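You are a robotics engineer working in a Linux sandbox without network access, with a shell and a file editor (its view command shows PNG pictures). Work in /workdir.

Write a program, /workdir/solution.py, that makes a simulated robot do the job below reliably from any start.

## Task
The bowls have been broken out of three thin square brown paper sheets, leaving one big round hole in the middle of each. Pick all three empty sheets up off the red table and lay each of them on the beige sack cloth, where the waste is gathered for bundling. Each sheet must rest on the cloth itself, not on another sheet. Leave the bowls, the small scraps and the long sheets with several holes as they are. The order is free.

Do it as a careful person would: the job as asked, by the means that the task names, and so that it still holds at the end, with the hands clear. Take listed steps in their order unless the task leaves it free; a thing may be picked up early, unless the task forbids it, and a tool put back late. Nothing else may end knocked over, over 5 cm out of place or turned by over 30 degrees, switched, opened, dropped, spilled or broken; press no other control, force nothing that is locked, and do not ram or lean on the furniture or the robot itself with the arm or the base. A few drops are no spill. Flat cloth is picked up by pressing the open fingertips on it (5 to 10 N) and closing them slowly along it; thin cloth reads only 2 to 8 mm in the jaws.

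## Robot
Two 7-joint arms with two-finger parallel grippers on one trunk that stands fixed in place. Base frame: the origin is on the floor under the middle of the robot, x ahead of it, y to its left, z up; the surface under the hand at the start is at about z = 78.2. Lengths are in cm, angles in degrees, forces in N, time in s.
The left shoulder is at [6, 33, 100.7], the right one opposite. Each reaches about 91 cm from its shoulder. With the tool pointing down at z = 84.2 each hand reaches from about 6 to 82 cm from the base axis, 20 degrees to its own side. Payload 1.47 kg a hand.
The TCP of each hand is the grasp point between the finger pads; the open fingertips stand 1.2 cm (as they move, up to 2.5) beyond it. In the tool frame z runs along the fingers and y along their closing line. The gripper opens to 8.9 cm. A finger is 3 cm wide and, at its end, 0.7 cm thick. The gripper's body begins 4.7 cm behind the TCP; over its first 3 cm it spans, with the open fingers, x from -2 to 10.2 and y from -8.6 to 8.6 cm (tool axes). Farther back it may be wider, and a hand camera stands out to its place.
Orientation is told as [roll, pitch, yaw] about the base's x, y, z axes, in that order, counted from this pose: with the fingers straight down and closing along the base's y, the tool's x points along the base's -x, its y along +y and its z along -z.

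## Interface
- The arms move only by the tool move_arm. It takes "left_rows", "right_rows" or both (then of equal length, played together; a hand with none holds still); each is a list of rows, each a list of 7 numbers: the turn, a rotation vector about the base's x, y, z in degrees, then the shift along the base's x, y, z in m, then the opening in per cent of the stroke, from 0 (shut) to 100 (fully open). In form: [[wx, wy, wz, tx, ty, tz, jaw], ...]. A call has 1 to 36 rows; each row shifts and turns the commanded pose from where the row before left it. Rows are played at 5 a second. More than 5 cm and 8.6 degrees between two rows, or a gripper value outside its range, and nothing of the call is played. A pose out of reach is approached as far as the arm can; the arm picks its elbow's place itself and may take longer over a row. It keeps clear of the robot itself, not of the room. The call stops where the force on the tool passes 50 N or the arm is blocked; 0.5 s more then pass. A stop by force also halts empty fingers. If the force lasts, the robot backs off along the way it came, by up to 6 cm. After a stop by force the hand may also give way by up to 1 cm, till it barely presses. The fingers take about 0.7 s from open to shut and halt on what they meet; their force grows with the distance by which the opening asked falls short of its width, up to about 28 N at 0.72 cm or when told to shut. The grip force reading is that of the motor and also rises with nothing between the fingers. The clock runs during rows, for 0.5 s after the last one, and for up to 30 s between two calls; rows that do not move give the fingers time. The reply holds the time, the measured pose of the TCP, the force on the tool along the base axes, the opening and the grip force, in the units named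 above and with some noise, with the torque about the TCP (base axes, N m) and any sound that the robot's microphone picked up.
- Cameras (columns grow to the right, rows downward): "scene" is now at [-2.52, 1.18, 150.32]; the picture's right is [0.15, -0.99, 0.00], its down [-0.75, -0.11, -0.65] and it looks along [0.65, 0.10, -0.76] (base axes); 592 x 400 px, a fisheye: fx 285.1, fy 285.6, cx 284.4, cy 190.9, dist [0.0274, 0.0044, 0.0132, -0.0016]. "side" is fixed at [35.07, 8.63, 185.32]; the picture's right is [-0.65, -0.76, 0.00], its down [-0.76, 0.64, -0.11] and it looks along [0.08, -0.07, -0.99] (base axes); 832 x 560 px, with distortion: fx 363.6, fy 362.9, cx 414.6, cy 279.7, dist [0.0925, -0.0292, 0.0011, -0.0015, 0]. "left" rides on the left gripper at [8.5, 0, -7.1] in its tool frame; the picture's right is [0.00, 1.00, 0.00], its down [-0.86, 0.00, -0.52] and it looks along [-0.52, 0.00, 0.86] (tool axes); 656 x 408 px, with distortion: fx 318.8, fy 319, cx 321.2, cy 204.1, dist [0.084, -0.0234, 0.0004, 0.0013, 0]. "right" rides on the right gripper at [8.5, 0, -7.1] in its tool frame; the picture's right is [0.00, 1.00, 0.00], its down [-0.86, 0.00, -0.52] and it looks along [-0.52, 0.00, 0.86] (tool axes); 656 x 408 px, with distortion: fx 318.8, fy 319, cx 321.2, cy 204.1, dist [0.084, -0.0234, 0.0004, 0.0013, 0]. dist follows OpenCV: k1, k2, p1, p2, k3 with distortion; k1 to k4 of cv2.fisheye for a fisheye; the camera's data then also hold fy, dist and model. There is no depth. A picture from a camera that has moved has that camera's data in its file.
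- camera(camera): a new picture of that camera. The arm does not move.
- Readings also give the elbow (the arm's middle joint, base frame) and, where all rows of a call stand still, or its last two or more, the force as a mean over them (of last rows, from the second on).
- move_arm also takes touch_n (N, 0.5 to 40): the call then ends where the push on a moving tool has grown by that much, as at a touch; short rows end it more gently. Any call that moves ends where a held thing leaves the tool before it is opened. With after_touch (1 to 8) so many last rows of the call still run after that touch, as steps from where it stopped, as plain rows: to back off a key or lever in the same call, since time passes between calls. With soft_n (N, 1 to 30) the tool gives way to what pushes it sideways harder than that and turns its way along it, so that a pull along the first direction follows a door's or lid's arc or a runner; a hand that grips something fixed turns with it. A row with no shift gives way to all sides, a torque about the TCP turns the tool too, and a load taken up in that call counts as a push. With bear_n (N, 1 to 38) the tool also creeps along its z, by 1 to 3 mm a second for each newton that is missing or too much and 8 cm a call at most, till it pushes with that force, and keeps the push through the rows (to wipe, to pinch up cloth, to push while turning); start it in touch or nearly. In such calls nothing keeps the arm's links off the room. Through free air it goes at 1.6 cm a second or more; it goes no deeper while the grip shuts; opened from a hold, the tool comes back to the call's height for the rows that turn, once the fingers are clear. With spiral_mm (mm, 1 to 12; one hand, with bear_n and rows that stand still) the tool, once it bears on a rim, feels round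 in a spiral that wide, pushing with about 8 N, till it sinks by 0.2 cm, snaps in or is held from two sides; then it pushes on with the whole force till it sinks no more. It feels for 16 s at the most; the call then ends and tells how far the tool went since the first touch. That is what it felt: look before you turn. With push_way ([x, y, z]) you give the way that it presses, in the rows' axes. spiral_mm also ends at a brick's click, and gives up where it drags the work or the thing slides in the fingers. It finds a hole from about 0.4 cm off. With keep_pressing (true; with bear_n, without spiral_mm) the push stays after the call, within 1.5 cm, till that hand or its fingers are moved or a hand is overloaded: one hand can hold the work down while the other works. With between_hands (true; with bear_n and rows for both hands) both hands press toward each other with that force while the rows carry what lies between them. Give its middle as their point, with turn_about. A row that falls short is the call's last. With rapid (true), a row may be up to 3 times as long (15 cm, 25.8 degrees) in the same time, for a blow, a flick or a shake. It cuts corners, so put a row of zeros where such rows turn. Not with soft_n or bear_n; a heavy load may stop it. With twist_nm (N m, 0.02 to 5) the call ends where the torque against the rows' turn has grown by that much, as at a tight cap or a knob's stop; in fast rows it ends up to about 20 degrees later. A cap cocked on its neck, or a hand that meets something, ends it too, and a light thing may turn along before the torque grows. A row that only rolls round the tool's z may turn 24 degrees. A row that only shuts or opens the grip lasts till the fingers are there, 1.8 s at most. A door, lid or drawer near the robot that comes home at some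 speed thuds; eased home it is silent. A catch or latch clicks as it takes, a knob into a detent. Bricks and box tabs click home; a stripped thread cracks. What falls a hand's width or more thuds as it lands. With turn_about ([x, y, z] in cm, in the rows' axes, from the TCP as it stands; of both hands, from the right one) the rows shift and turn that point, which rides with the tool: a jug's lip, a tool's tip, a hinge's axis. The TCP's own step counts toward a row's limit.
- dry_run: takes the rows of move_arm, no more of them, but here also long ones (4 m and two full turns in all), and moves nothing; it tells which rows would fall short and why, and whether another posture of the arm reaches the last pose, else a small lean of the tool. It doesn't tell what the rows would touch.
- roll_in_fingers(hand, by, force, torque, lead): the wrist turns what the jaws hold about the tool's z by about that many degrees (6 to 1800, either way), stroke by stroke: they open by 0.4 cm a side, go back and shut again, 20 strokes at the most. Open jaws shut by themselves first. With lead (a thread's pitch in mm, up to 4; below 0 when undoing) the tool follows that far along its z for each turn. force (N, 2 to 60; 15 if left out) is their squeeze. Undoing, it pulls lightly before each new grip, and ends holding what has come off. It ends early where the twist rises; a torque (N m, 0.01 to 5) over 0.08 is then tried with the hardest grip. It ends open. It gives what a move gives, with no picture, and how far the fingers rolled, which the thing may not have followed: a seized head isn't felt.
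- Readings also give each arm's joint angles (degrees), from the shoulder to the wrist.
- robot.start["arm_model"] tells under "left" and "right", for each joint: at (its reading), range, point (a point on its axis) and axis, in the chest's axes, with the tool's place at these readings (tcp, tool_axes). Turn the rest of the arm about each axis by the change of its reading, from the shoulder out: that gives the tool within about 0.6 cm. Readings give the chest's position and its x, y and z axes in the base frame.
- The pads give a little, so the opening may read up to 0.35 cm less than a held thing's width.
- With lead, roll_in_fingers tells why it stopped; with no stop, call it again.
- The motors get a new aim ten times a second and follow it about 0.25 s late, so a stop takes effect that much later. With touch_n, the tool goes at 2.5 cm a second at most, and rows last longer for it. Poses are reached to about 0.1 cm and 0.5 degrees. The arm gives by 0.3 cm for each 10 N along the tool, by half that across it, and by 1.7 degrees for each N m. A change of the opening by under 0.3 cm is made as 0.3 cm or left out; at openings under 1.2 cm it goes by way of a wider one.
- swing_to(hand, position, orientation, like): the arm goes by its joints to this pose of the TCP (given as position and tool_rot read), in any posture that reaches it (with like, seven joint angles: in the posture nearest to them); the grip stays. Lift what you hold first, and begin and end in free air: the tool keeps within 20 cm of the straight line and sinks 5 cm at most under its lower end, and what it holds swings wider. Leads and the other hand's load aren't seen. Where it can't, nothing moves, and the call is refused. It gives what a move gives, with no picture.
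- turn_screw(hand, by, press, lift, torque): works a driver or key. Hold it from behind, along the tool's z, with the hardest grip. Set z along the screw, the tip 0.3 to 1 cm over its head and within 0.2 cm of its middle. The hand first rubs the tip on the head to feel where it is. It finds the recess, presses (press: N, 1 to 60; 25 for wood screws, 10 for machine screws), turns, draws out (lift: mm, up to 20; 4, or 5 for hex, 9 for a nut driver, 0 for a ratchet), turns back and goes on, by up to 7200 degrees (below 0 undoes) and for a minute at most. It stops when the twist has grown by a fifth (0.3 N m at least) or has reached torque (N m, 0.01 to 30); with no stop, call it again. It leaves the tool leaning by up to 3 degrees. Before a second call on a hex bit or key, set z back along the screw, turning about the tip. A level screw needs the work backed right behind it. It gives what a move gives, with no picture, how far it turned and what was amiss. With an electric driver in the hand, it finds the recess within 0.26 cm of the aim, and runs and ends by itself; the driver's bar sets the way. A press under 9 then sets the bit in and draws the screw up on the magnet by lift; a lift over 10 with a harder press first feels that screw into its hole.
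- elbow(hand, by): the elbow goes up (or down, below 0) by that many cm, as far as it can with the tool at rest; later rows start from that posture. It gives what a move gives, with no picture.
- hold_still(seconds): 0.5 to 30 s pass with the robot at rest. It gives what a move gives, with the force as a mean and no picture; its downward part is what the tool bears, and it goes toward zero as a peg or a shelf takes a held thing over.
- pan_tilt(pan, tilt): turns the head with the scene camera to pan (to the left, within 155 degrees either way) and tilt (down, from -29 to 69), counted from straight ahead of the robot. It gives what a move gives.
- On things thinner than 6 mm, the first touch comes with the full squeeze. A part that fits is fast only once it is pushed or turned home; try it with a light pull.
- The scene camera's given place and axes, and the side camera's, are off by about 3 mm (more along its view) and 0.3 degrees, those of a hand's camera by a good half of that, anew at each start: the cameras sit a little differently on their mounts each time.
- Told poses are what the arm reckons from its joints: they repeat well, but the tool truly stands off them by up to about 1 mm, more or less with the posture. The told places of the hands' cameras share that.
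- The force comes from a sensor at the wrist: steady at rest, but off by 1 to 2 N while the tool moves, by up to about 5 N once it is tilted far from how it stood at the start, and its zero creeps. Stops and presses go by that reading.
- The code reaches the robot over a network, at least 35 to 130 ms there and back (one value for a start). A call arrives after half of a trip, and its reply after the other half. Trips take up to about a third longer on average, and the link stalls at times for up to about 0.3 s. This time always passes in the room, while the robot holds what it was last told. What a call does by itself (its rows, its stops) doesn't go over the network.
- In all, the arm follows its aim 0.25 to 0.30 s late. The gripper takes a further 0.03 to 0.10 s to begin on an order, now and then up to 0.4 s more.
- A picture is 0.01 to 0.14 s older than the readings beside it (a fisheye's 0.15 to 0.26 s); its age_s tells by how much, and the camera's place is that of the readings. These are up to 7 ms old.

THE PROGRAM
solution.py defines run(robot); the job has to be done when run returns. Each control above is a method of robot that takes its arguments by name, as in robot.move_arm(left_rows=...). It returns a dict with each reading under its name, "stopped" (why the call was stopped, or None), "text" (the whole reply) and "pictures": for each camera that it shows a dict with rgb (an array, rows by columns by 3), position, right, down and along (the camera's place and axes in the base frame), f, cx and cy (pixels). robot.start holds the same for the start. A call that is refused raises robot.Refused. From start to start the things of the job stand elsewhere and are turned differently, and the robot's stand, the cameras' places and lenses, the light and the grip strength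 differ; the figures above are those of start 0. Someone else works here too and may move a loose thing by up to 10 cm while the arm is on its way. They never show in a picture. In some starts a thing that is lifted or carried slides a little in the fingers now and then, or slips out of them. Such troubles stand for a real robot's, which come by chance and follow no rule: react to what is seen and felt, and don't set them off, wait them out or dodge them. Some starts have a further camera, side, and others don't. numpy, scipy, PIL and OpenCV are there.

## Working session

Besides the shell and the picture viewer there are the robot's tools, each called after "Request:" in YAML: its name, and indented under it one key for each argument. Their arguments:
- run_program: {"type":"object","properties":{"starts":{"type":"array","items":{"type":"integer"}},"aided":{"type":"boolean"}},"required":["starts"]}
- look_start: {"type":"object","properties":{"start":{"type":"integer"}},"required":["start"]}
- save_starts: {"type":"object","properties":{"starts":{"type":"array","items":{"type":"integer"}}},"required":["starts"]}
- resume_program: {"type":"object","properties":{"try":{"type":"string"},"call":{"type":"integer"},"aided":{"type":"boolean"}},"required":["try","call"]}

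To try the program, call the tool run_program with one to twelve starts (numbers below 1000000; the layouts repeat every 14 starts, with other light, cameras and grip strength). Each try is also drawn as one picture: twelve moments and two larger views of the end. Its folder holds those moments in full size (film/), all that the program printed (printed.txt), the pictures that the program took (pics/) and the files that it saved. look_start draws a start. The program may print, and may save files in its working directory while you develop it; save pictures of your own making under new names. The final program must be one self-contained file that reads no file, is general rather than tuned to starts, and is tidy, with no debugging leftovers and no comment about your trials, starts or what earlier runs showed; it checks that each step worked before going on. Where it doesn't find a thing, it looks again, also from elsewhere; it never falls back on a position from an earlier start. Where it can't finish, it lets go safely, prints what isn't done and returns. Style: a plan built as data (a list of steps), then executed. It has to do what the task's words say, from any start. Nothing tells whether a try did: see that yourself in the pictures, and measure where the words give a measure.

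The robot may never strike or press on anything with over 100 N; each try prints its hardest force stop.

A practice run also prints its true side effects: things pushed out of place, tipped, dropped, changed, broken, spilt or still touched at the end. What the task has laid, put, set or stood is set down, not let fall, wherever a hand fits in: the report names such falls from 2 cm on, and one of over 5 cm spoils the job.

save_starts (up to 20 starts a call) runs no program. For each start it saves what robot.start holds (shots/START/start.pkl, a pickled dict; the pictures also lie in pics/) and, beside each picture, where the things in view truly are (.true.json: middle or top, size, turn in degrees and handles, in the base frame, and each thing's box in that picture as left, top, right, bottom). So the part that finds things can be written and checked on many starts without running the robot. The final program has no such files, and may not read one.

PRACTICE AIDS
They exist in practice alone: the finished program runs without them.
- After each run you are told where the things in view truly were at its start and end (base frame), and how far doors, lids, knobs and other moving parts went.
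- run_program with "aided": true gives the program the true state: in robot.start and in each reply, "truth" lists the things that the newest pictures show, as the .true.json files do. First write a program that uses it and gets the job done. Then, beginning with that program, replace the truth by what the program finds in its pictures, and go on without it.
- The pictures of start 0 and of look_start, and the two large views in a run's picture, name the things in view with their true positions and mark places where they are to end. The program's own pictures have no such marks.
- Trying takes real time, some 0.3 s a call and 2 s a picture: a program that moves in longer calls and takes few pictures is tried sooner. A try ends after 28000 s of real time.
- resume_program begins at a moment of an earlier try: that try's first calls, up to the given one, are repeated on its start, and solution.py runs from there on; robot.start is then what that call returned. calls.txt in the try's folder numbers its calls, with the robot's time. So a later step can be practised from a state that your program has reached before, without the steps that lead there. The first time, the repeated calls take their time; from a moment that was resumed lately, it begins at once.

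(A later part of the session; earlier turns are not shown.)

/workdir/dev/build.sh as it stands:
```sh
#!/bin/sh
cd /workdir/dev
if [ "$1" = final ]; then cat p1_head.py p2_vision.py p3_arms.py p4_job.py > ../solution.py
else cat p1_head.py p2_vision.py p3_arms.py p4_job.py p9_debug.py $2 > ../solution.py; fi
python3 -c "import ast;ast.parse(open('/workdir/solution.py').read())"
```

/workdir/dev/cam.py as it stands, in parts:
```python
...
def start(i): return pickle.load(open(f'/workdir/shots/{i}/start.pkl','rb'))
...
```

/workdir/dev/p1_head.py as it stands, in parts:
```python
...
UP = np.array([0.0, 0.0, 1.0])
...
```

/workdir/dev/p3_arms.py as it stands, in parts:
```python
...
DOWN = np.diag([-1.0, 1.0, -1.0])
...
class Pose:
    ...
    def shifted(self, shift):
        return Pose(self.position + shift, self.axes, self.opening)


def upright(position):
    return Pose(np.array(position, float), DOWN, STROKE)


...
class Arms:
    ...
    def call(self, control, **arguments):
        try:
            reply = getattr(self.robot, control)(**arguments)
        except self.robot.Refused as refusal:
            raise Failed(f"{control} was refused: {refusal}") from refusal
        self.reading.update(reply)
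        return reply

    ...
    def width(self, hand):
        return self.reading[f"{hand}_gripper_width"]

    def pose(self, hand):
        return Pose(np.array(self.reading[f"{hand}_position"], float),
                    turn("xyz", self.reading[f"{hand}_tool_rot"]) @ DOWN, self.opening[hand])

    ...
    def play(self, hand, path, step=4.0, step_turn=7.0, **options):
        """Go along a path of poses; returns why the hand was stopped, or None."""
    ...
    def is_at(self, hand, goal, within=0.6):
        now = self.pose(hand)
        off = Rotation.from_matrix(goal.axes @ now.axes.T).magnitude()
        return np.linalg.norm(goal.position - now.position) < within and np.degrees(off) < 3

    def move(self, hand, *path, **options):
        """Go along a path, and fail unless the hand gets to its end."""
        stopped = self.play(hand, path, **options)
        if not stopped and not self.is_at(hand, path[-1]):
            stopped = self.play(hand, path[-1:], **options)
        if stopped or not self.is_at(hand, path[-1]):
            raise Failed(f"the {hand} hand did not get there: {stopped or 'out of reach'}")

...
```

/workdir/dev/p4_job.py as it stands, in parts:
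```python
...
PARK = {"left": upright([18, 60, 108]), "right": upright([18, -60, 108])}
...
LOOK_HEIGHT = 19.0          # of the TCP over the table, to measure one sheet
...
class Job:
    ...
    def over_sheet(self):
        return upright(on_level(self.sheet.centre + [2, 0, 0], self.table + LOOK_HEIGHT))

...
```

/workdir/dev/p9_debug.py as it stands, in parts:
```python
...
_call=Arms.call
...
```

```bash
cd /workdir/dev; cat p3_arms.py p4_job.py p9_debug.py
```

```text
# ---------------------------------------------------------------------------- moving

STROKE = 8.87
OPEN_TIP = 1.2              # how far the open fingertips stand beyond the TCP
NARROW_TIP = 2.35           # the same with the jaws nearly shut
DOWN = np.diag([-1.0, 1.0, -1.0])


@dataclass
class Pose:
    """Where a hand is to be: its TCP, its tool axes (columns) and its opening."""
    position: np.ndarray
    axes: np.ndarray
    opening: float

    def shifted(self, shift):
        return Pose(self.position + shift, self.axes, self.opening)


def upright(position):
    return Pose(np.array(position, float), DOWN, STROKE)


def lying(azimuth, pitch):
    """Tool axes with one finger over the other, pointing along azimuth and down by pitch."""
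    return turn("z", azimuth) @ turn("y", pitch - 90) @ turn("z", -90) @ DOWN


def rows_between(start, end, step, step_turn):
    spin = Rotation.from_matrix(end.axes @ start.axes.T).as_rotvec(degrees=True)
    shift = end.position - start.position
    count = int(max(np.linalg.norm(shift) / step, np.linalg.norm(spin) / step_turn)) + 1
    openings = np.linspace(start.opening, end.opening, count + 1)[1:]
    return [[float(v) for v in (*spin / count, *shift / count / 100, min(100, 100 * o / STROKE))]
            for o in openings]


class Arms:
    """The robot's controls in terms of poses, with the newest readings."""

    def __init__(self, robot):
        self.robot = robot
        self.reading = dict(robot.start)
        self.opening = {hand: self.width(hand) for hand in ("left", "right")}

    def call(self, control, **arguments):
        try:
            reply = getattr(self.robot, control)(**arguments)
        except self.robot.Refused as refusal:
            raise Failed(f"{control} was refused: {refusal}") from refusal
        self.reading.update(reply)
        return reply

    def view(self, camera):
        return View(self.call("camera", camera=camera)["pictures"][camera])

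    def width(self, hand):
        return self.reading[f"{hand}_gripper_width"]

    def pose(self, hand):
        return Pose(np.array(self.reading[f"{hand}_position"], float),
                    turn("xyz", self.reading[f"{hand}_tool_rot"]) @ DOWN, self.opening[hand])

    def rows(self, hand, path, step, step_turn):
        return [row for start, end in zip([self.pose(hand), *path], path)
                for row in rows_between(start, end, step, step_turn)]

    def play(self, hand, path, step=4.0, step_turn=7.0, **options):
        """Go along a path of poses; returns why the hand was stopped, or None."""
        rows = self.rows(hand, path, step, step_turn)
        for first in range(0, len(rows), 36):
            part = rows[first:first + 36]
            stopped = self.call("move_arm", **{f"{hand}_rows": part}, **options)["stopped"]
            self.opening[hand] = part[-1][-1] * STROKE / 100
            if stopped:
                return stopped
        return None

    def is_at(self, hand, goal, within=0.6):
        now = self.pose(hand)
        off = Rotation.from_matrix(goal.axes @ now.axes.T).magnitude()
        return np.linalg.norm(goal.position - now.position) < within and np.degrees(off) < 3

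    def move(self, hand, *path, **options):
        """Go along a path, and fail unless the hand gets to its end."""
        stopped = self.play(hand, path, **options)
        if not stopped and not self.is_at(hand, path[-1]):
            stopped = self.play(hand, path[-1:], **options)
        if stopped or not self.is_at(hand, path[-1]):
            raise Failed(f"the {hand} hand did not get there: {stopped or 'out of reach'}")

    def set_jaws(self, hand, opening):
        self.opening[hand] = opening
        self.call("move_arm", **{f"{hand}_rows": [[0.0] * 6 + [100 * opening / STROKE]]})

    def can_reach(self, hand, path):
        rows = self.rows(hand, path, 400.0, 360.0)
        return "every row is in reach" in self.call("dry_run", **{f"{hand}_rows": rows})["text"]

    def touch_down(self, hand, lowest, sure_below):
        """Sink until the hand touches; a stop above sure_below counts once it repeats."""
        for _ in range(5):
            before = self.pose(hand)
            goal = Pose(on_level(before.position, lowest), before.axes, before.opening)
            if not self.play(hand, [goal], step=0.3, touch_n=2.5):
                return False
            z = self.pose(hand).position[2]
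            if z < sure_below or before.position[2] - z < 0.2:
                break
        return True


# ---------------------------------------------------------------------------- planning

PARK = {"left": upright([18, 60, 108]), "right": upright([18, -60, 108])}
HEAD_AIMS = [(-6, 48), (14, 48), (-28, 45), (-6, 62)]
SHOULDER = {"left": np.array([6.0, 33.0]), "right": np.array([6.0, -33.0])}

LOOK_HEIGHT = 19.0          # of the TCP over the table, to measure one sheet
HOLD_BACK = 3.3             # a slid sheet's middle stays this far inside the edge
HOLE_PLAY = 3.4             # how far open fingers go in the hole before the sheet follows
BITE = 3.2                  # how far the fingers reach over the sheet
ENTRY_PITCH, CARRY_PITCH, LAY_PITCH, LEAVE_PITCH = 30.0, 15.0, 20.0, 36.0
ENTRY_OPENING = 4.0
CARRY_HEIGHT = 4.2          # of the sheet's far edge over the table
HELD_WIDTH = 0.04           # shut jaws read more than this on a sheet
WANTED_GAP, WANTED_MARGIN = 3.0, 1.0
ROUNDS = 14


@dataclass
class Hold:
    """How a sheet lies in the right hand: its middle from the TCP, and its turn."""
    ahead: float
    left: float
    yaw: float

    def sheet(self, tool):
        plane = np.array([tool.axes[:, 2], tool.axes[:, 0], tool.axes[:, 1]]).T
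        return Patch(tool.position + plane @ [self.ahead, self.left, 0],
                     plane @ turn("z", self.yaw))

    def tool(self, middle, yaw, height, slope, pitch=None, opening=0.0):
        """The hand's pose for a sheet that would lie at middle and yaw if let down flat.

        The far edge is at the given height, and the sheet rises from it by slope. In open
        jaws the near edge lies on the lower finger.
        """
        azimuth = yaw - self.yaw
        way, side = heading(azimuth), heading(azimuth + 90)
        half = HALF_SIDE * np.abs(heading(self.yaw)).sum()
        far = on_level(middle, height) + half * way - self.left * side
        near = far - 2 * half * (turn("z", azimuth) @ turn("y", slope))[:, 0]
        axes = lying(azimuth, slope if pitch is None else pitch)
        position = near + (half - self.ahead) * axes[:, 2] + opening / 2 * axes[:, 1]
        return Pose(position, axes, opening)


def slack(pitch, slope):
    """The opening at which a sheet lies loosely between fingers that are steeper than it."""
    return BITE * np.sin(np.radians(pitch - slope)) + 1.2


def grips(sheet, edge):
    """The ways to take an overhanging sheet by a side, likeliest first: (yaw, hold)."""
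    options = []
    for yaw in wrap(sheet.yaw, 90) + np.array([0.0, 90.0]):
        for offset in (0.0, 3.0, -3.0, 5.5, -5.5):
            hold = Hold(HALF_SIDE - BITE + NARROW_TIP, -offset, 0.0)
            tips = [sheet.centre + (BITE - HALF_SIDE) * heading(yaw) + s * heading(yaw + 90)
                    for s in (offset - 1.5, offset + 1.5)]
            clearance = min(np.polyval(edge, tip[1]) - tip[0] for tip in tips)
            if -30 < yaw < 88 and clearance > 1.0:
                cost = abs(offset - 0.15 * yaw) + 0.1 * abs(yaw - 25)
                options.append((cost, yaw, hold))
    return [option[1:] for option in sorted(options, key=lambda option: option[0])]


def grip_paths(sheet, yaw, hold, stand_off=4.5):
    """The hand's way to the overhang, onto it, and up until the sheet lies along the pads."""
    z = sheet.centre[2]
    entry = hold.tool(sheet.centre, yaw, z, 0.0, ENTRY_PITCH, ENTRY_OPENING)
    entry = entry.shifted(-0.85 * UP)
    before = entry.shifted(-stand_off * entry.axes[:, 2])
    staging = Pose(np.array([sheet.centre[0] + 8, sheet.centre[1], z + 16]), entry.axes,
                   ENTRY_OPENING)
    lift = []
    for share in (0.0, 0.35, 0.7, 1.0):
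        slope, pitch = share * CARRY_PITCH, ENTRY_PITCH + share * (CARRY_PITCH - ENTRY_PITCH)
        lift.append(hold.tool(sheet.centre, yaw, z + 0.3, slope, pitch, slack(pitch, slope)))
    return [staging, before.shifted(6 * UP)], [before, entry], lift


def slide_route(sheet, spot):
    """Where the sheet's middle goes: to a point behind the spot, then straight out to it."""
    if abs(sheet.centre[1] - spot[1]) < 0.7 and sheet.centre[0] > spot[0]:
        return [spot]
    return [on_level([max(spot[0] + 4.5, min(sheet.centre[0], spot[0] + 9)), spot[1]], spot[2]),
            spot]


def route_gap(sheet, route, others):
    """The least gap to other sheets on a route, apart from the gap that it starts with."""
    stops = [sheet.centre, *route]
    places = np.concatenate([np.linspace(a, b, 12) for a, b in zip(stops, stops[1:])])
    return min((min(Patch(place, sheet.axes).gap(other) for place in places)
                + max(0.0, 1.5 - sheet.gap(other)) for other in others), default=np.inf)


def lies_well(sheet, cloth, others):
    return cloth.margin(sheet) > -2.0 and all(sheet.gap(other) > 0.0 for other in others)


def choose_place(cloth, laid):
    """A free place in a quarter of the cloth, the far ones first so that the hand has room."""
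    inset = np.array(cloth.half) - HALF_SIDE - WANTED_MARGIN
    inset = np.minimum(inset, HALF_SIDE + WANTED_GAP)
    nudges = [np.array([a, b]) for a in np.arange(-2, 6.1, 0.5) for b in np.arange(-3, 4.1, 0.5)]

    def room(place):
        gap = min((place.gap(sheet) for sheet in laid), default=np.inf)
        return min(gap / WANTED_GAP, (cloth.margin(place) + 2) / (WANTED_MARGIN + 2), 1.0)

    options = []
    for rank, quarter in enumerate([(1, -1), (-1, -1), (-1, 1), (1, 1)]):
        for nudge in nudges:
            place = Patch(cloth.world((inset - nudge) * quarter), cloth.axes)
            score = min(room(place), 0.5) * 10 + room(place) - 0.6 * rank
            options.append((score - 0.01 * np.abs(nudge).sum(), place))
    place = max(options, key=lambda option: option[0])[1]
    return place if room(place) > 0.2 else None


# ---------------------------------------------------------------------------- doing

class Job:
    """What is known of the table, and the steps that a plan is made of."""

    def __init__(self, robot):
        self.arms = Arms(robot)
        self.table = TABLE_GUESS
        self.table_felt = False
        self.edge = None
        self.cloth = None
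        self.laid, self.waiting = [], []
        self.sheet = None       # the one being worked on, as last measured
        self.hold = None        # set while it is between the fingers

    # -- looking

    def park(self, hand):
        now, goal = self.arms.pose(hand), PARK[hand]
        if not self.arms.is_at(hand, goal):
            rise = max(0.0, self.table + 17 - now.position[2])
            self.arms.move(hand, now.shifted(rise * UP), goal)

    def table_area(self):
        return Patch(np.array([62.0, 0.0, self.table + SHEET_RISE]), np.eye(3), (48, 78))

    def look_from_head(self):
        """Find the edge, the cloth and the sheets, turning the head while any is missing."""
        sheets, cloth = [], None
        for pan, tilt in HEAD_AIMS:
            if np.abs(np.subtract(self.arms.reading["head pan, tilt"], (pan, tilt))).max() > 1:
                self.arms.call("pan_tilt", pan=pan, tilt=tilt)
                self.arms.call("hold_still", seconds=0.5)
            view = self.arms.view("scene")
            for rough in find_sheets(view, self.table_area(), least=0.4):
                sheet = fit_sheet(view, rough, least=0.3)
                if sheet and all(apart(sheet.centre, known.centre) > 6 for known in sheets):
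                    sheets.append(sheet)
            if self.edge is None:
                self.edge = find_edge(view, self.table, -50, 50)
            cloth = cloth or find_cloth(view, self.table + CLOTH_RISE, sheets)
            if len(sheets) >= SHEET_COUNT and cloth and self.edge is not None:
                break
        return sheets, cloth

    def look_at_cloth(self, rough):
        """Measure the cloth and the sheets on it with the right hand's camera."""
        for back, height in ((27, 40), (32, 34)):
            spot = on_level(rough.centre - [back, 0, 0], self.table + height)
            out = spot[:2] - SHOULDER["right"]
            spot[:2] = SHOULDER["right"] + out * min(1.0, 52 / np.linalg.norm(out))
            self.arms.move("right", upright(spot))
            view = self.arms.view("right")
            area = Patch(on_level(rough.centre, self.table + LAID_RISE), np.eye(3), (42, 45))
            fits = [fit_sheet(view, sheet, loose=True, least=0.3)
                    for sheet in find_sheets(view, area, least=0.4)]
            sheets = [sheet for sheet in fits if sheet]
            flat = [Patch(sheet.centre, turn("z", sheet.yaw)) for sheet in sheets]
            cloth = find_cloth(view, self.table + CLOTH_RISE, flat, rough)
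            if cloth:
                return cloth, sheets
        return None, []

    def survey(self):
        """Find everything anew, and sort the sheets into those laid and those waiting."""
        self.park("left")
        self.park("right")
        sheets, rough = self.look_from_head()
        rough = rough or self.cloth
        if rough is None or self.edge is None:
            raise Failed("the cloth or the table's edge is not to be seen")
        self.cloth, closer = self.look_at_cloth(rough)
        if self.cloth is None:
            raise Failed("the cloth is not where the head saw it")
        sheets = closer + [s for s in sheets if all(apart(s.centre, c.centre) > 7 for c in closer)]
        self.laid, self.waiting = [], []
        for sheet in sheets:
            done = lies_well(sheet, self.cloth, [s for s in sheets if s is not sheet])
            (self.laid if done else self.waiting).append(sheet)

    def measure_sheet(self, hand, within):
        """Measure the sheet from the camera of a hand that stands over it."""
        view = self.arms.view(hand)
        area = Patch(on_level(self.sheet.centre, self.table + SHEET_RISE), np.eye(3), (24, 24))
        found = [s for s in find_sheets(view, area) if apart(s.centre, self.sheet.centre) < within]
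        sheet = fit_sheet(view, found[0]) if found else None
        if sheet is None:
            raise Failed("the sheet is not where it was")
        self.sheet = sheet
        return view

    def check_sheet(self, hand):
        """Fail unless a close camera still shows paper, and none in the hole, where it was."""
        view = self.arms.view(hand)
        points = self.sheet.grid(0.5).reshape(-1, 3)
        local = self.sheet.local(points)
        radius, box = np.linalg.norm(local, axis=1), np.abs(local).max(1)
        yellow, light = view.sample(points, view.yellow, view.light)
        seen = light > 90
        paper = yellow[seen & (radius > HOLE_RADIUS + 0.6) & (box < HALF_SIDE - 0.6)] > BROWN
        hole = yellow[seen & (radius < HOLE_RADIUS - 0.8)] > BROWN
        if len(paper) < 20 or paper.mean() < 0.75 or hole.sum() > 0.12 * len(hole):
            raise Failed("the sheet has moved")

    def over_sheet(self):
        return upright(on_level(self.sheet.centre + [2, 0, 0], self.table + LOOK_HEIGHT))

    # -- planning

    def find_grip(self, sheet, lead_in=(), stand_off=4.5):
        """The first grip on a sheet at the edge that the right arm can carry out."""
        for yaw, hold in grips(sheet, self.edge):
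            approach, insert, lift = grip_paths(sheet, yaw, hold, stand_off)
            if self.arms.can_reach("right", [*lead_in, *approach, *insert, lift[-1]]):
                return yaw, hold
        return None

    def choose_slide(self):
        """The waiting sheet and the spot on the edge with the shortest clear slide."""
        options = []
        for sheet in self.waiting:
            others = [other for other in self.waiting if other is not sheet]
            for y in {*np.arange(-6.0, 24.1, 3.0), float(np.clip(sheet.centre[1], -6, 24))}:
                spot = np.array([np.polyval(self.edge, y) + HOLD_BACK, y, self.table + SHEET_RISE])
                crowding = max(0.0, 1.5 - route_gap(sheet, slide_route(sheet, spot), others))
                options.append((apart(sheet.centre, spot) + 40 * crowding, sheet, spot))
        for _, sheet, spot in sorted(options, key=lambda option: option[0]):
            there = Patch(spot, turn("z", sheet.yaw))
            if self.find_grip(there, [upright(spot + [2, 0, LOOK_HEIGHT])], stand_off=6.0):
                return sheet, spot
        raise Failed("no spot on the edge where the hand can take a sheet")

    def make_plan(self):
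        """The steps that bring one more sheet onto the cloth."""
        place = choose_place(self.cloth, self.laid)
        if place is None:
            raise Failed("no free place on the cloth")
        sheet, spot = self.choose_slide()
        hand = "right" if apart(sheet.centre, SHOULDER["right"]) < 58 else "left"
        other = "left" if hand == "right" else "right"
        return [
            (self.park, {"hand": other}),
            (self.enter_hole, {"hand": hand, "sheet": sheet}),
            (self.slide, {"hand": hand, "spot": spot}),
            (self.park, {"hand": "left"}),
            (self.take, {}),
            (self.inspect, {}),
            (self.carry, {"place": place}),
            (self.lay, {"place": place}),
        ]

    # -- steps

    def enter_hole(self, hand, sheet):
        """Set the open fingertips on the table inside the sheet's hole."""
        self.sheet = sheet
        self.arms.move(hand, self.over_sheet())
        self.measure_sheet(hand, within=3.0)
        touch = self.table + OPEN_TIP
        self.arms.move(hand, upright(on_level(self.sheet.centre, touch + 5)),
                       upright(on_level(self.sheet.centre, touch + 1.5)), step=3.0)
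        self.check_sheet(hand)
        sure_below = touch + 0.2 if self.table_felt else -np.inf
        if not self.arms.touch_down(hand, touch - 2.0, sure_below):
            raise Failed("no table under the fingers")
        self.check_sheet(hand)
        self.table, self.table_felt = self.arms.pose(hand).position[2] - OPEN_TIP, True

    def slide(self, hand, spot):
        """Draw the sheet by its hole until it hangs over the edge, and measure it there."""
        z = self.arms.pose(hand).position[2]
        *behind, end = [upright(on_level(p, z)) for p in slide_route(self.sheet, spot)]
        end = end.shifted([-HOLE_PLAY, 0, 0])
        stopped = self.arms.play(hand, [*behind, end], step=1.2, bear_n=3.0)
        if stopped:
            raise Failed(f"the slide was stopped: {stopped}")
        free = self.arms.pose(hand).shifted([1.2, 0, 0])
        self.arms.play(hand, [free, free.shifted(2 * UP)], step=1.0)
        self.sheet = Patch(spot, self.sheet.axes)
        self.arms.move(hand, self.over_sheet())
        view = self.measure_sheet(hand, within=4.0)
        edge = find_edge(view, self.table, spot[1] - 25, spot[1] + 25)
        if edge is not None:
            self.edge = self.edge + [0, np.polyval(edge - self.edge, spot[1])]

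    def take(self):
        """Put a finger under the overhang, raise it until it lies along the pads, and shut."""
        grip = self.find_grip(self.sheet)
        if grip is None:
            raise Failed("the overhang cannot be gripped where it lies")
        yaw, hold = grip
        approach, insert, lift = grip_paths(self.sheet, yaw, hold)
        self.arms.move("right", *approach)
        self.check_sheet("right")
        self.arms.move("right", insert[0], step=2.0)
        self.hold = hold
        self.arms.move("right", insert[1], step=1.0)
        self.arms.move("right", *lift, step=0.8, step_turn=2.5)
        self.arms.set_jaws("right", 0.0)
        self.check_held()
        self.carry_to(self.sheet.centre + [1.5, 0, 0], yaw, CARRY_PITCH)

    def check_held(self):
        if self.arms.width("right") < HELD_WIDTH:
            self.hold = None
            raise Failed("there is no sheet in the jaws")

    def carry_to(self, middle, yaw, slope):
        goal = self.hold.tool(middle, yaw, self.table + CARRY_HEIGHT, slope)
        self.arms.move("right", goal, step=2.5, step_turn=5.0)
        self.check_held()

    def inspect(self):
        """Show the held sheet to the head, and measure how it lies in the fingers."""
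        self.carry_to([np.polyval(self.edge, 4.0) + 16, 4.0], 0.0, CARRY_PITCH)
        self.arms.call("hold_still", seconds=0.5)
        view, tool = self.arms.view("scene"), self.arms.pose("right")
        plane = Hold(0.0, 0.0, 0.0).sheet(tool)
        area = Patch(self.hold.sheet(tool).centre, plane.axes, (20, 20))
        found = [s for s in find_sheets(view, area, least=0.35) if apart(s.centre, area.centre) < 6]
        sheet = fit_sheet(view, found[0], least=0.3) if found else None
        if sheet:
            turned = plane.axes.T @ sheet.axes[:, 0]
            self.hold = Hold(*plane.local(sheet.centre),
                             wrap(np.degrees(np.arctan2(turned[1], turned[0])), 90))

    def carry(self, place):
        self.carry_to(place.centre, place.yaw, LAY_PITCH)

    def lay(self, place):
        """Set the far edge down, lower the near edge on the lower finger, and draw it out."""
        hold, middle, yaw = self.hold, place.centre, place.yaw
        far = self.table + 1.0
        self.arms.move("right", hold.tool(middle, yaw, far, LAY_PITCH), step=0.7)
        lowering = [hold.tool(middle, yaw, far, slope, pitch, slack(pitch, slope))
                    for slope, pitch in ((14, 29), (9, LEAVE_PITCH))]
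        self.arms.set_jaws("right", slack(LAY_PITCH, LAY_PITCH))
        self.hold = None
        self.arms.play("right", lowering, step=0.7, step_turn=2.5)
        tip = NARROW_TIP * np.sin(np.radians(LEAVE_PITCH)) + lowering[-1].opening / 2
        self.arms.touch_down("right", self.table + tip, self.table + tip + 1.5)
        low, back = self.arms.pose("right").shifted(0.3 * UP), -heading(yaw - hold.yaw)
        clear = low.shifted(4.5 * back + 1.2 * UP)
        self.arms.play("right", [low, clear], step=0.6)
        self.arms.move("right", clear.shifted(3 * back + 10 * UP))

    def let_go(self):
        """After a failed step: leave no sheet in the air, and lift both hands clear."""
        self.hold = None
        for hand in ("left", "right"):
            now = self.arms.pose(hand)
            if now.position[2] < self.table + 15:
                self.arms.play(hand, [now.shifted(-5 * now.axes[:, 2]),
                                      now.shifted(-5 * now.axes[:, 2] + 10 * UP)], step=2.0)


def run(robot):
    job = Job(robot)
    for _ in range(ROUNDS):
        try:
            job.survey()
            if len(job.laid) >= SHEET_COUNT:
                print("All three sheets lie on the cloth, side by side.")
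                return
            if not job.waiting:
                raise Failed("a sheet is not to be seen")
            for step, arguments in job.make_plan():
                step(**arguments)
        except Failed as trouble:
            print(f"Looking again: {trouble}")
            job.let_go()
    print(f"Not done: only {len(job.laid)} of {SHEET_COUNT} sheets lie on the cloth.")


# ======================= development tracing (not part of the final program)
import functools
def _fmt(v):
    if isinstance(v,Patch):
        t=np.degrees(np.arccos(np.clip(v.axes[2,2],-1,1)))
        return f'P({v.centre[0]:.1f},{v.centre[1]:.1f},{v.centre[2]:.1f} y{v.yaw:.0f} t{t:.0f}'+(f' h{v.half[0]:.1f},{v.half[1]:.1f}' if v.half[0]!=HALF_SIDE else '')+')'
    if isinstance(v,Hold): return f'H({v.ahead:.1f},{v.left:.1f},{v.yaw:.0f})'
    if isinstance(v,(list,tuple)): return '['+' '.join(map(_fmt,v))+']'
    if isinstance(v,np.ndarray): return str(v.round(2).tolist())
    if isinstance(v,float): return f'{v:.1f}'
    return str(v)
_last={'t':None}
_call=Arms.call
def _c(self,control,**a):
    r=_call(self,control,**a)
    if control=='camera' and 'truth' in r:
        s=sorted({(tuple(t['centre']),t.get('yaw'),t.get('tilt')) for t in r['truth'] if 'pressed' in t['name']})
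        c=[t['centre'] for t in r['truth'] if 'sack' in t['name']][:1]
        if (s,c)!=_last['t']: print('      TRUTH',a['camera'],s,c)
        _last['t']=(s,c)
    if control=='move_arm':
        h='left' if 'left_rows' in a else 'right'
        st=r['stopped']
        if st and 'changed by as much' in st: st='touch'
        snd=[l for l in r['text'].split('\n') if 'sound' in l.lower() or 'thud' in l.lower() or 'heard' in l.lower()]
        print(f"      . {r['clock']} {h[0]} {r[h+'_position']} {r[h+'_tool_rot']} F{r[h+'_force']} w{r[h+'_gripper_width']} q{[round(x) for x in r[h+'_joint angles']]} {st or ''} {snd or ''}")
    if control=='dry_run': _last['dry']=_last.get('dry',0)+1
    return r
Arms.call=_c
def _wrap(name):
    f=getattr(Job,name)
    @functools.wraps(f)
    def g(self,*a,**k):
        r=f(self,*a,**k)
        extra={'survey':lambda:f'laid {_fmt(self.laid)} waiting {_fmt(self.waiting)} cloth {_fmt(self.cloth)} edge {_fmt(self.edge)} gaps {[round(p.gap(q),1) for i,p in enumerate(self.laid) for q in self.laid[:i]]} margins {[round(self.cloth.margin(p),1) for p in self.laid]}',
               'measure_sheet':lambda:_fmt(self.sheet),'slide':lambda:_fmt(self.edge),'inspect':lambda:_fmt(self.hold),'enter_hole':lambda:f'table {self.table:.2f}'}.get(name,lambda:'')()
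        print(f"{self.arms.reading['clock']:6.1f} {name} {_fmt(list(k.values()))} -> {'' if r is None or isinstance(r,View) else _fmt(r)} {extra} dry={_last.get('dry',0)}")
        return r
    setattr(Job,name,g)
for _n in TRACED if 'TRACED' in globals() else ('survey','look_from_head','measure_sheet','choose_slide','enter_hole','slide','take','inspect','carry','lay'): _wrap(_n)
```

```bash
cd /workdir; sed -n 1,62p runs/008_start0/printed.txt | cut -c1-230; ls runs/008_start0 runs/008_start0/film
```

```text
      . 4.2 l [18.02, 60.06, 108.02] [0.0, -0.1, 0.0] F[-0.4, 0.0, 0.1] w8.87 q[54, -93, -32, 120, -54, 140, -170]  
      . 7.4 r [17.97, -59.92, 107.92] [0.3, -0.1, 0.0] F[0.2, 0.2, 0.2] w8.87 q[55, -94, -31, 120, -54, 140, -169]  
      TRUTH scene [((36.5, 29.0, 78.5), -10.0, 0), ((37.7, 7.7, 78.4), -177.0, 0), ((40.8, -17.6, 78.5), 107.0, 0)] [[80.7, -20.9, 79.0]]
   9.9 look_from_head [] -> [[P(36.2,29.4,78.4 y-10 t0) P(40.6,-17.5,78.4 y16 t0) P(37.3,8.0,78.5 y4 t0)] P(81.0,-20.7,78.7 y-21 t0 h20.1,25.0)]  dry=0
      . 13.6 r [53.99, -20.74, 118.23] [0.0, 0.2, -0.1] F[0.3, -0.3, -0.2] w8.87 q[138, -33, -88, 68, -35, 110, -143]  
  13.6 survey [] ->  laid [] waiting [P(36.2,29.4,78.4 y-10 t0) P(40.6,-17.5,78.4 y16 t0) P(37.3,8.0,78.5 y4 t0)] cloth P(80.8,-20.4,78.7 y-20 t0 h20.0,24.7) edge [-0.0, 29.12] gaps [] margins [] dry=0
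  13.6 choose_slide [] -> [P(37.3,8.0,78.5 y4 t0) [32.41, 6.0, 78.45]]  dry=1
      . 17.4 r [39.41, 7.83, 97.16] [0.0, -0.2, 0.1] F[-0.1, 0.2, 0.5] w8.87 q[167, -35, -100, 101, -36, 76, -105]  
  17.4 measure_sheet [3.0] ->  P(37.4,8.1,78.4 y2 t0) dry=1
      . 20.2 r [37.36, 8.18, 80.97] [0.0, -0.2, 0.2] F[0.0, -0.2, 0.1] w8.87 q[175, -44, -114, 114, -50, 57, -95]  
      . 22.3 r [37.38, 8.18, 79.41] [0.0, -0.2, 0.1] F[0.4, -0.4, 0.6] w8.87 q[175, -47, -115, 114, -53, 56, -93] touch 
      . 23.3 r [37.37, 8.19, 79.41] [0.0, -0.2, 0.1] F[0.4, 0.1, 0.6] w8.87 q[175, -47, -115, 114, -53, 56, -93] touch 
  23.3 enter_hole [right P(37.3,8.0,78.5 y4 t0)] ->  table 78.21 dry=1
      . 25.9 r [29.07, 5.99, 79.4] [0.0, 0.3, 0.1] F[-0.2, -0.1, 1.0] w8.87 q[170, -41, -108, 128, -53, 52, -84]  
      . 27.5 r [30.29, 6.0, 81.46] [0.1, 0.3, 0.1] F[0.0, 0.0, 0.2] w8.87 q[167, -41, -104, 126, -51, 54, -87]  
      . 29.9 r [34.39, 6.01, 97.09] [-0.1, 0.2, -0.3] F[0.2, 0.4, 0.1] w8.87 q[156, -36, -86, 111, -37, 75, -98]  
      TRUTH right [((32.9, 6.2, 78.4), -178.0, 0), ((36.5, 29.0, 78.5), -10.0, 0), ((40.8, -17.6, 78.5), 107.0, 0)] [[80.7, -20.9, 79.0]]
  29.9 measure_sheet [4.0] ->  P(32.8,6.5,78.5 y1 t0) dry=1
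  29.9 slide [right [32.41, 6.0, 78.45]] ->  [-0.0, 29.42] dry=1
      . 35.0 r [21.68, 6.17, 87.08] [59.9, -0.2, -89.2] F[0.1, 0.2, -1.6] w4.01 q[134, 10, -41, 139, -66, 62, 51]  
      . 37.0 r [21.6, 6.34, 81.26] [60.0, -0.3, -88.8] F[-0.1, 0.3, -1.9] w4.01 q[133, 22, -40, 138, -65, 52, 57]  
      . 38.6 r [25.54, 6.36, 78.87] [60.2, 0.1, -88.9] F[-0.1, 0.4, -1.4] w4.01 q[127, 28, -41, 137, -70, 45, 61]  
      . 41.0 r [25.33, 6.4, 83.77] [74.9, 0.0, -88.6] F[-0.2, 0.1, -1.9] w1.16 q[136, 30, -43, 137, -71, 60, 64]  
      . 42.0 r [25.33, 6.4, 83.76] [74.9, 0.0, -88.6] F[0.0, 0.3, -2.1] w0.14 q[136, 30, -43, 137, -71, 60, 64]  
      . 43.0 r [26.71, 6.21, 86.81] [74.8, 0.0, -89.1] F[-0.1, 0.0, -2.2] w0.14 q[136, 23, -46, 138, -74, 62, 60]  
  43.0 take [] ->   dry=2
      . 44.5 r [37.89, 4.09, 86.97] [75.1, 0.1, -90.0] F[-0.3, 0.2, -1.7] w0.14 q[125, 26, -53, 138, -89, 51, 65]  
      TRUTH scene [((36.5, 29.0, 78.5), -10.0, 0), ((40.8, -17.6, 78.5), 107.0, 0), ((46.4, 3.7, 84.8), 180.0, 15)] [[80.7, -20.9, 79.0]]
  45.6 inspect [] ->  H(8.6,-0.1,-2) dry=2
      . 50.9 r [78.82, -32.45, 88.5] [70.0, 0.0, -107.9] F[-0.6, -0.2, -1.9] w0.07 q[41, 50, -47, 90, -144, 11, 95]  
  50.9 carry [P(86.0,-35.1,78.7 y-20 t0)] ->   dry=2
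      . 52.6 r [78.82, -32.65, 85.38] [69.9, 0.1, -108.5] F[0.2, 0.3, -1.3] w0.07 q[40, 53, -46, 90, -143, 14, 97]  
      . 53.6 r [78.82, -32.64, 85.37] [69.9, 0.1, -108.5] F[0.0, 0.1, -1.3] w1.19 q[40, 53, -46, 90, -143, 14, 97]  
      . 56.1 r [78.58, -32.46, 82.82] [54.1, 0.1, -108.0] F[-0.1, 0.2, -1.2] w2.72 q[31, 57, -44, 76, -140, -9, 92]  
      . 58.2 r [78.66, -32.58, 81.51] [54.1, 0.1, -108.0] F[0.1, 0.2, -0.7] w2.72 q[30, 58, -43, 76, -140, -8, 91] touch 
      . 60.7 r [74.33, -31.18, 82.96] [54.1, 0.1, -108.0] F[-0.1, 0.4, -1.3] w2.72 q[37, 48, -43, 90, -142, -2, 90]  
      . 61.9 r [71.45, -30.25, 92.97] [54.0, 0.1, -107.9] F[-0.1, 0.6, -1.0] w2.72 q[51, 41, -60, 95, -138, -13, 86]  
  61.9 lay [P(86.0,-35.1,78.7 y-20 t0)] ->   dry=2
      . 66.3 r [18.19, -59.93, 107.99] [0.2, -0.3, -0.2] F[0.5, 0.2, -0.3] w8.87 q[-108, -8, 37, 105, -175, -81, -72]  
      TRUTH scene [((36.5, 29.0, 78.5), -10.0, 0), ((40.8, -17.6, 78.5), 107.0, 0), ((86.9, -36.0, 79.7), 165.0, 4)] [[80.5, -21.0, 78.9]]
  66.3 look_from_head [] -> [[P(36.2,29.4,78.5 y-10 t0) P(40.6,-17.5,78.5 y16 t0) P(88.4,-36.1,78.5 y-13 t0)] P(80.6,-20.8,78.7 y-21 t0 h20.3,25.2)]  dry=2
      . 70.0 r [42.04, -33.38, 115.01] [0.0, -0.9, -0.2] F[-0.3, 0.2, 0.0] w8.87 q[-159, -10, 153, 75, -175, -95, -5]  
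      . 70.8 r [42.41, -32.77, 115.11] [0.0, -1.4, -0.2] F[0.0, 0.0, 0.2] w8.87 q[-158, -11, 153, 74, -175, -95, -4]  
Looking again: the right hand did not get there: out of reach
      . 73.8 r [17.88, -60.03, 107.97] [0.1, -0.2, 0.0] F[0.0, 0.5, 0.2] w8.87 q[-108, -8, 36, 105, -175, -81, -72]  
  73.8 look_from_head [] -> [[P(36.2,29.4,78.5 y-10 t0) P(40.6,-17.5,78.5 y16 t0) P(88.4,-36.1,78.5 y-13 t0)] P(80.6,-20.8,78.7 y-22 t0 h20.2,25.3)]  dry=2
      . 77.2 r [41.23, -34.48, 114.65] [0.1, 0.2, 0.1] F[0.3, 0.2, 0.4] w8.87 q[-150, -10, 139, 78, -173, -95, -9]  
      . 78.1 r [41.73, -33.65, 114.83] [0.0, -0.3, 0.1] F[0.5, 0.1, 0.2] w8.87 q[-157, -10, 151, 76, -175, -95, -6]  
Looking again: the right hand did not get there: out of reach
      . 81.1 r [18.06, -60.02, 108.09] [0.1, -0.4, 0.2] F[0.5, 0.4, 0.5] w8.87 q[-107, -8, 35, 105, -175, -81, -72]  
  81.1 look_from_head [] -> [[P(36.2,29.4,78.5 y-10 t0) P(40.6,-17.5,78.5 y16 t0) P(88.4,-36.1,78.5 y-13 t0)] P(80.6,-20.8,78.7 y-22 t0 h20.2,25.3)]  dry=2
      . 84.8 r [41.82, -33.69, 114.79] [-0.3, -0.5, -0.1] F[0.0, 0.2, 0.2] w8.87 q[-157, -10, 151, 76, -175, -95, -6]  
      . 85.6 r [42.12, -33.11, 114.96] [-0.3, -1.0, -0.1] F[0.2, 0.4, 0.1] w8.87 q[-156, -10, 150, 75, -175, -95, -5]  
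Looking again: the right hand did not get there: out of reach
      . 88.7 r [17.95, -60.04, 107.89] [0.2, 0.0, -0.1] F[0.1, -0.1, 0.8] w8.87 q[-108, -8, 37, 105, -175, -81, -72]  
  88.7 look_from_head [] -> [[P(36.2,29.3,78.5 y-10 t0) P(40.6,-17.6,78.5 y16 t0) P(88.4,-36.1,78.5 y-13 t0)] P(80.6,-20.8,78.7 y-21 t0 h20.3,25.2)]  dry=2
      . 92.1 r [41.22, -34.5, 114.68] [0.1, 0.0, 0.2] F[0.0, -0.1, 0.2] w8.87 q[-150, -10, 140, 78, -173, -95, -9]  
      . 93.1 r [41.78, -33.71, 114.89] [0.0, -0.4, 0.3] F[0.3, -0.2, 0.0] w8.87 q[-158, -10, 151, 76, -175, -95, -6]  
Looking again: the right hand did not get there: out of reach
      . 96.1 r [17.95, -59.98, 107.98] [0.2, -0.2, 0.0] F[0.0, 0.3, 0.0] w8.87 q[-105, -8, 34, 105, -175, -81, -72]  
  96.1 look_from_head [] -> [[P(36.1,29.4,78.5 y-10 t0) P(40.6,-17.5,78.5 y16 t0) P(88.4,-36.1,78.5 y-13 t0)] P(80.5,-20.8,78.7 y-21 t0 h20.2,25.3)]  dry=2
      . 99.7 r [41.97, -33.35, 114.95] [-0.2, -0.9, -0.2] F[-0.2, 0.0, 0.5] w8.87 q[-157, -10, 151, 76, -175, -95, -5]  
runs/008_start0:
calls.txt
film
film.png
pics
printed.txt
solution.py

runs/008_start0/film:
00_0s.png
01_17s.png
02_35s.png
03_56s.png
04_74s.png
05_81s.png
06_96s.png
07_104s.png
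08_119s.png
09_135s.png
10_144s.png
11_163s.png
```

```bash
cd /workdir/dev; cat stats.py | head -30; python3 - <<'E'
import pickle
for i in range(14):
    s=pickle.load(open(f'/workdir/shots/{i}/start.pkl','rb'))
    print(i,s['right_position'],[round(x) for x in s['right_joint angles']],s['left_position'],[round(x) for x in s['left_joint angles']], list(s['pictures']))
print([ (j['range']) for j in s['arm_model']['right']['joints']] if 'joints' in s['arm_model']['right'] else s['arm_model']['right'].keys())
E
```

```text
from cam import *
import glob
def truth(i):
    out={}
    for f in glob.glob(f'/workdir/shots/{i}/pics/*.true.json'):
        for t in json.load(open(f))['things']:
            out[(t['name'],tuple(t['centre']))]=t
    return list(out.values())
def samp(p,pts):
    U,V=project(p,pts); H,W=p['rgb'].shape[:2]
    ok=(U>1)&(U<W-2)&(V>1)&(V<H-2)
    return p['rgb'][np.round(V[ok]).astype(int),np.round(U[ok]).astype(int)].astype(float)
if __name__=='__main__':
  for i in range(34):
    s=start(i); T=truth(i); line=f'{i:2d} '
    for c in ('scene','right'):
        p=s['pictures'][c]; A={'sheet':[],'table':[],'cloth':[]}
        a=np.linspace(0,6.28,60)
        for t in T:
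            ring=lambda r,z: np.array(t['centre'])*[1,1,0]+np.stack([r*np.cos(a),r*np.sin(a),0*a+z],1)
            if 'pressed' in t['name']: A['sheet'].append(samp(p,ring(7.8,78.4))); A['table'].append(samp(p,ring(4,78.2)))
            if 'sack' in t['name']: A['cloth'].append(samp(p,ring(12,79)))
        for k,v in A.items():
            v=np.vstack(v)
            if len(v)<5: line+=f' {k[0]}: -'; continue
            m=np.median(v,0); S=m.sum()
            line+=f' {k[0]}:{m[0]:3.0f},{m[1]:3.0f},{m[2]:3.0f} y{(m[1]-m[2])/S:5.2f} r{(m[0]-m[1])/S:5.2f}'
        line+=' |'
    print(line)
0 [40.6, -22.16, 109.15] [79, -35, -44, 117, -23, 90, -139] [48.36, 22.75, 99.84] [93, -27, -69, 119, -26, 73, -145] ['scene', 'right', 'left', 'side']
1 [38.58, -25.56, 108.76] [63, -37, -35, 122, -20, 89, -146] [45.6, 7.96, 99.51] [24, -1, 8, 114, 0, 68, -148] ['scene', 'right', 'left', 'side']
2 [42.59, -33.28, 107.39] [-66, -38, 47, 119, 27, 89, 153] [45.48, 8.5, 101.21] [28, -2, 4, 112, 0, 70, -148] ['scene', 'right', 'left', 'side']
3 [44.37, -22.03, 105.21] [91, -36, -57, 117, -30, 85, -138] [43.47, 15.85, 103.75] [50, -14, -23, 119, -6, 74, -150] ['scene', 'right', 'left', 'side']
4 [43.77, -23.95, 108.87] [94, -42, -55, 112, -33, 94, -135] [47.62, 12.83, 104.23] [29, -3, -3, 108, 0, 75, -154] ['scene', 'right', 'left', 'side']
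5 [48.17, -40.29, 106.89] [-60, -14, 44, 111, 10, 80, 162] [39.02, 3.87, 109.96] [36, -7, 5, 103, 1, 84, -139] ['scene', 'right', 'left', 'side']
6 [41.24, -29.03, 105.96] [81, -48, -50, 123, -34, 92, -139] [38.53, 6.99, 105.13] [38, -12, 1, 116, 0, 76, -142] ['scene', 'right', 'left', 'side']
7 [37.74, -26.82, 110.0] [74, -44, -39, 121, -27, 96, -139] [45.18, 9.74, 100.53] [27, -4, 4, 115, 0, 69, -150] ['scene', 'right', 'left', 'side']
8 [48.52, -40.68, 99.59] [-66, -14, 51, 121, 11, 68, 160] [38.83, 4.95, 109.97] [37, -9, 3, 105, 0, 84, -140] ['scene', 'right', 'left', 'side']
9 [37.22, -34.69, 109.26] [-56, -42, 34, 124, 22, 92, 152] [51.49, 8.0, 107.26] [7, 9, 24, 90, -4, 82, -149] ['scene', 'right', 'left', 'side']
10 [42.04, -19.33, 104.18] [66, -24, -37, 123, -14, 77, -146] [38.46, 7.37, 106.46] [43, -13, -5, 114, -1, 78, -141] ['scene', 'right', 'left', 'side']
11 [45.62, -24.88, 100.78] [90, -39, -62, 122, -34, 80, -139] [43.67, 15.45, 101.09] [49, -13, -22, 122, -5, 70, -151] ['scene', 'right', 'left', 'side']
12 [46.7, -34.88, 104.05] [-70, -28, 55, 118, 23, 79, 158] [46.27, 0.14, 100.49] [24, 9, 16, 100, -3, 71, -139] ['scene', 'right', 'left', 'side']
13 [40.55, -22.24, 104.75] [78, -36, -46, 125, -25, 83, -138] [38.79, 5.11, 105.23] [36, -10, 4, 113, 1, 76, -140] ['scene', 'right', 'left', 'side']
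dict_keys(['at', 'range', 'point', 'axis', 'slides', 'tcp', 'tool_axes'])
```

```bash
cd /workdir/dev; python3 - <<'E'
import re
p=open('p3_arms.py').read()
p=p.replace('''DOWN = np.diag([-1.0, 1.0, -1.0])
''','''DOWN = np.diag([-1.0, 1.0, -1.0])
EASY_POSTURE = [80.0, -30.0, -45.0, 115.0, -20.0, 85.0, -140.0]     # elbow up and outward
''')
p=p.replace('''    def set_jaws(self''','''    def swing(self, hand, goal):
        """Go through free air by the joints, into a posture that is far from their limits."""
        angles = Rotation.from_matrix(goal.axes @ DOWN).as_euler("xyz", degrees=True)
        self.call("swing_to", hand=hand, position=goal.position.tolist(),
                  orientation=angles.tolist(), like=EASY_POSTURE)

    def set_jaws(self''')
open('p3_arms.py','w').write(p)
p=open('p4_job.py').read()
p=p.replace('''    def park(self, hand):
        now, goal = self.arms.pose(hand), PARK[hand]
        if not self.arms.is_at(hand, goal):
            rise = max(0.0, self.table + 17 - now.position[2])
            self.arms.move(hand, now.shifted(rise * UP), goal)
''','''    def hover(self, hand, goal):
        """Bring an empty hand to a pose high over the table, rising first if it is low."""
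        now = self.arms.pose(hand)
        rise = self.table + LOOK_HEIGHT - now.position[2]
        if rise > 2.0:
            self.arms.play(hand, [now.shifted(rise * UP)])
        try:
            self.arms.swing(hand, goal)
        except Failed:
            self.arms.move(hand, goal)
        if self.arms.width(hand) < goal.opening - 0.5 or not self.arms.is_at(hand, goal):
            self.arms.move(hand, goal)

    def park(self, hand):
        if not self.arms.is_at(hand, PARK[hand]):
            self.hover(hand, PARK[hand])
''')
p=p.replace('self.arms.move("right", upright(spot))','self.hover("right", upright(spot))')
p=p.replace('self.arms.move(hand, self.over_sheet())','self.hover(hand, self.over_sheet())')
open('p4_job.py','w').write(p)
p=open('p9_debug.py').read()
p=p.replace('''    r=_call(self,control,**a)
''','''    try: r=_call(self,control,**a)
    except Failed as e:
        print('      REFUSED',str(e)[:250]); raise
''')
p=p.replace("if control=='move_arm':\n        h='left' if 'left_rows' in a else 'right'","if control in('move_arm','swing_to'):\n        h=a.get('hand') or ('left' if 'left_rows' in a else 'right')")
p=p.replace("{r['clock']} {h[0]} ","{r['clock']} {h[0]}{'S' if control=='swing_to' else ''} ")
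open('p9_debug.py','w').write(p)
E
sed -i 's/^ROUNDS = 14/ROUNDS = 7/' p4_job.py; ./build.sh
```

```text
(no output)
```

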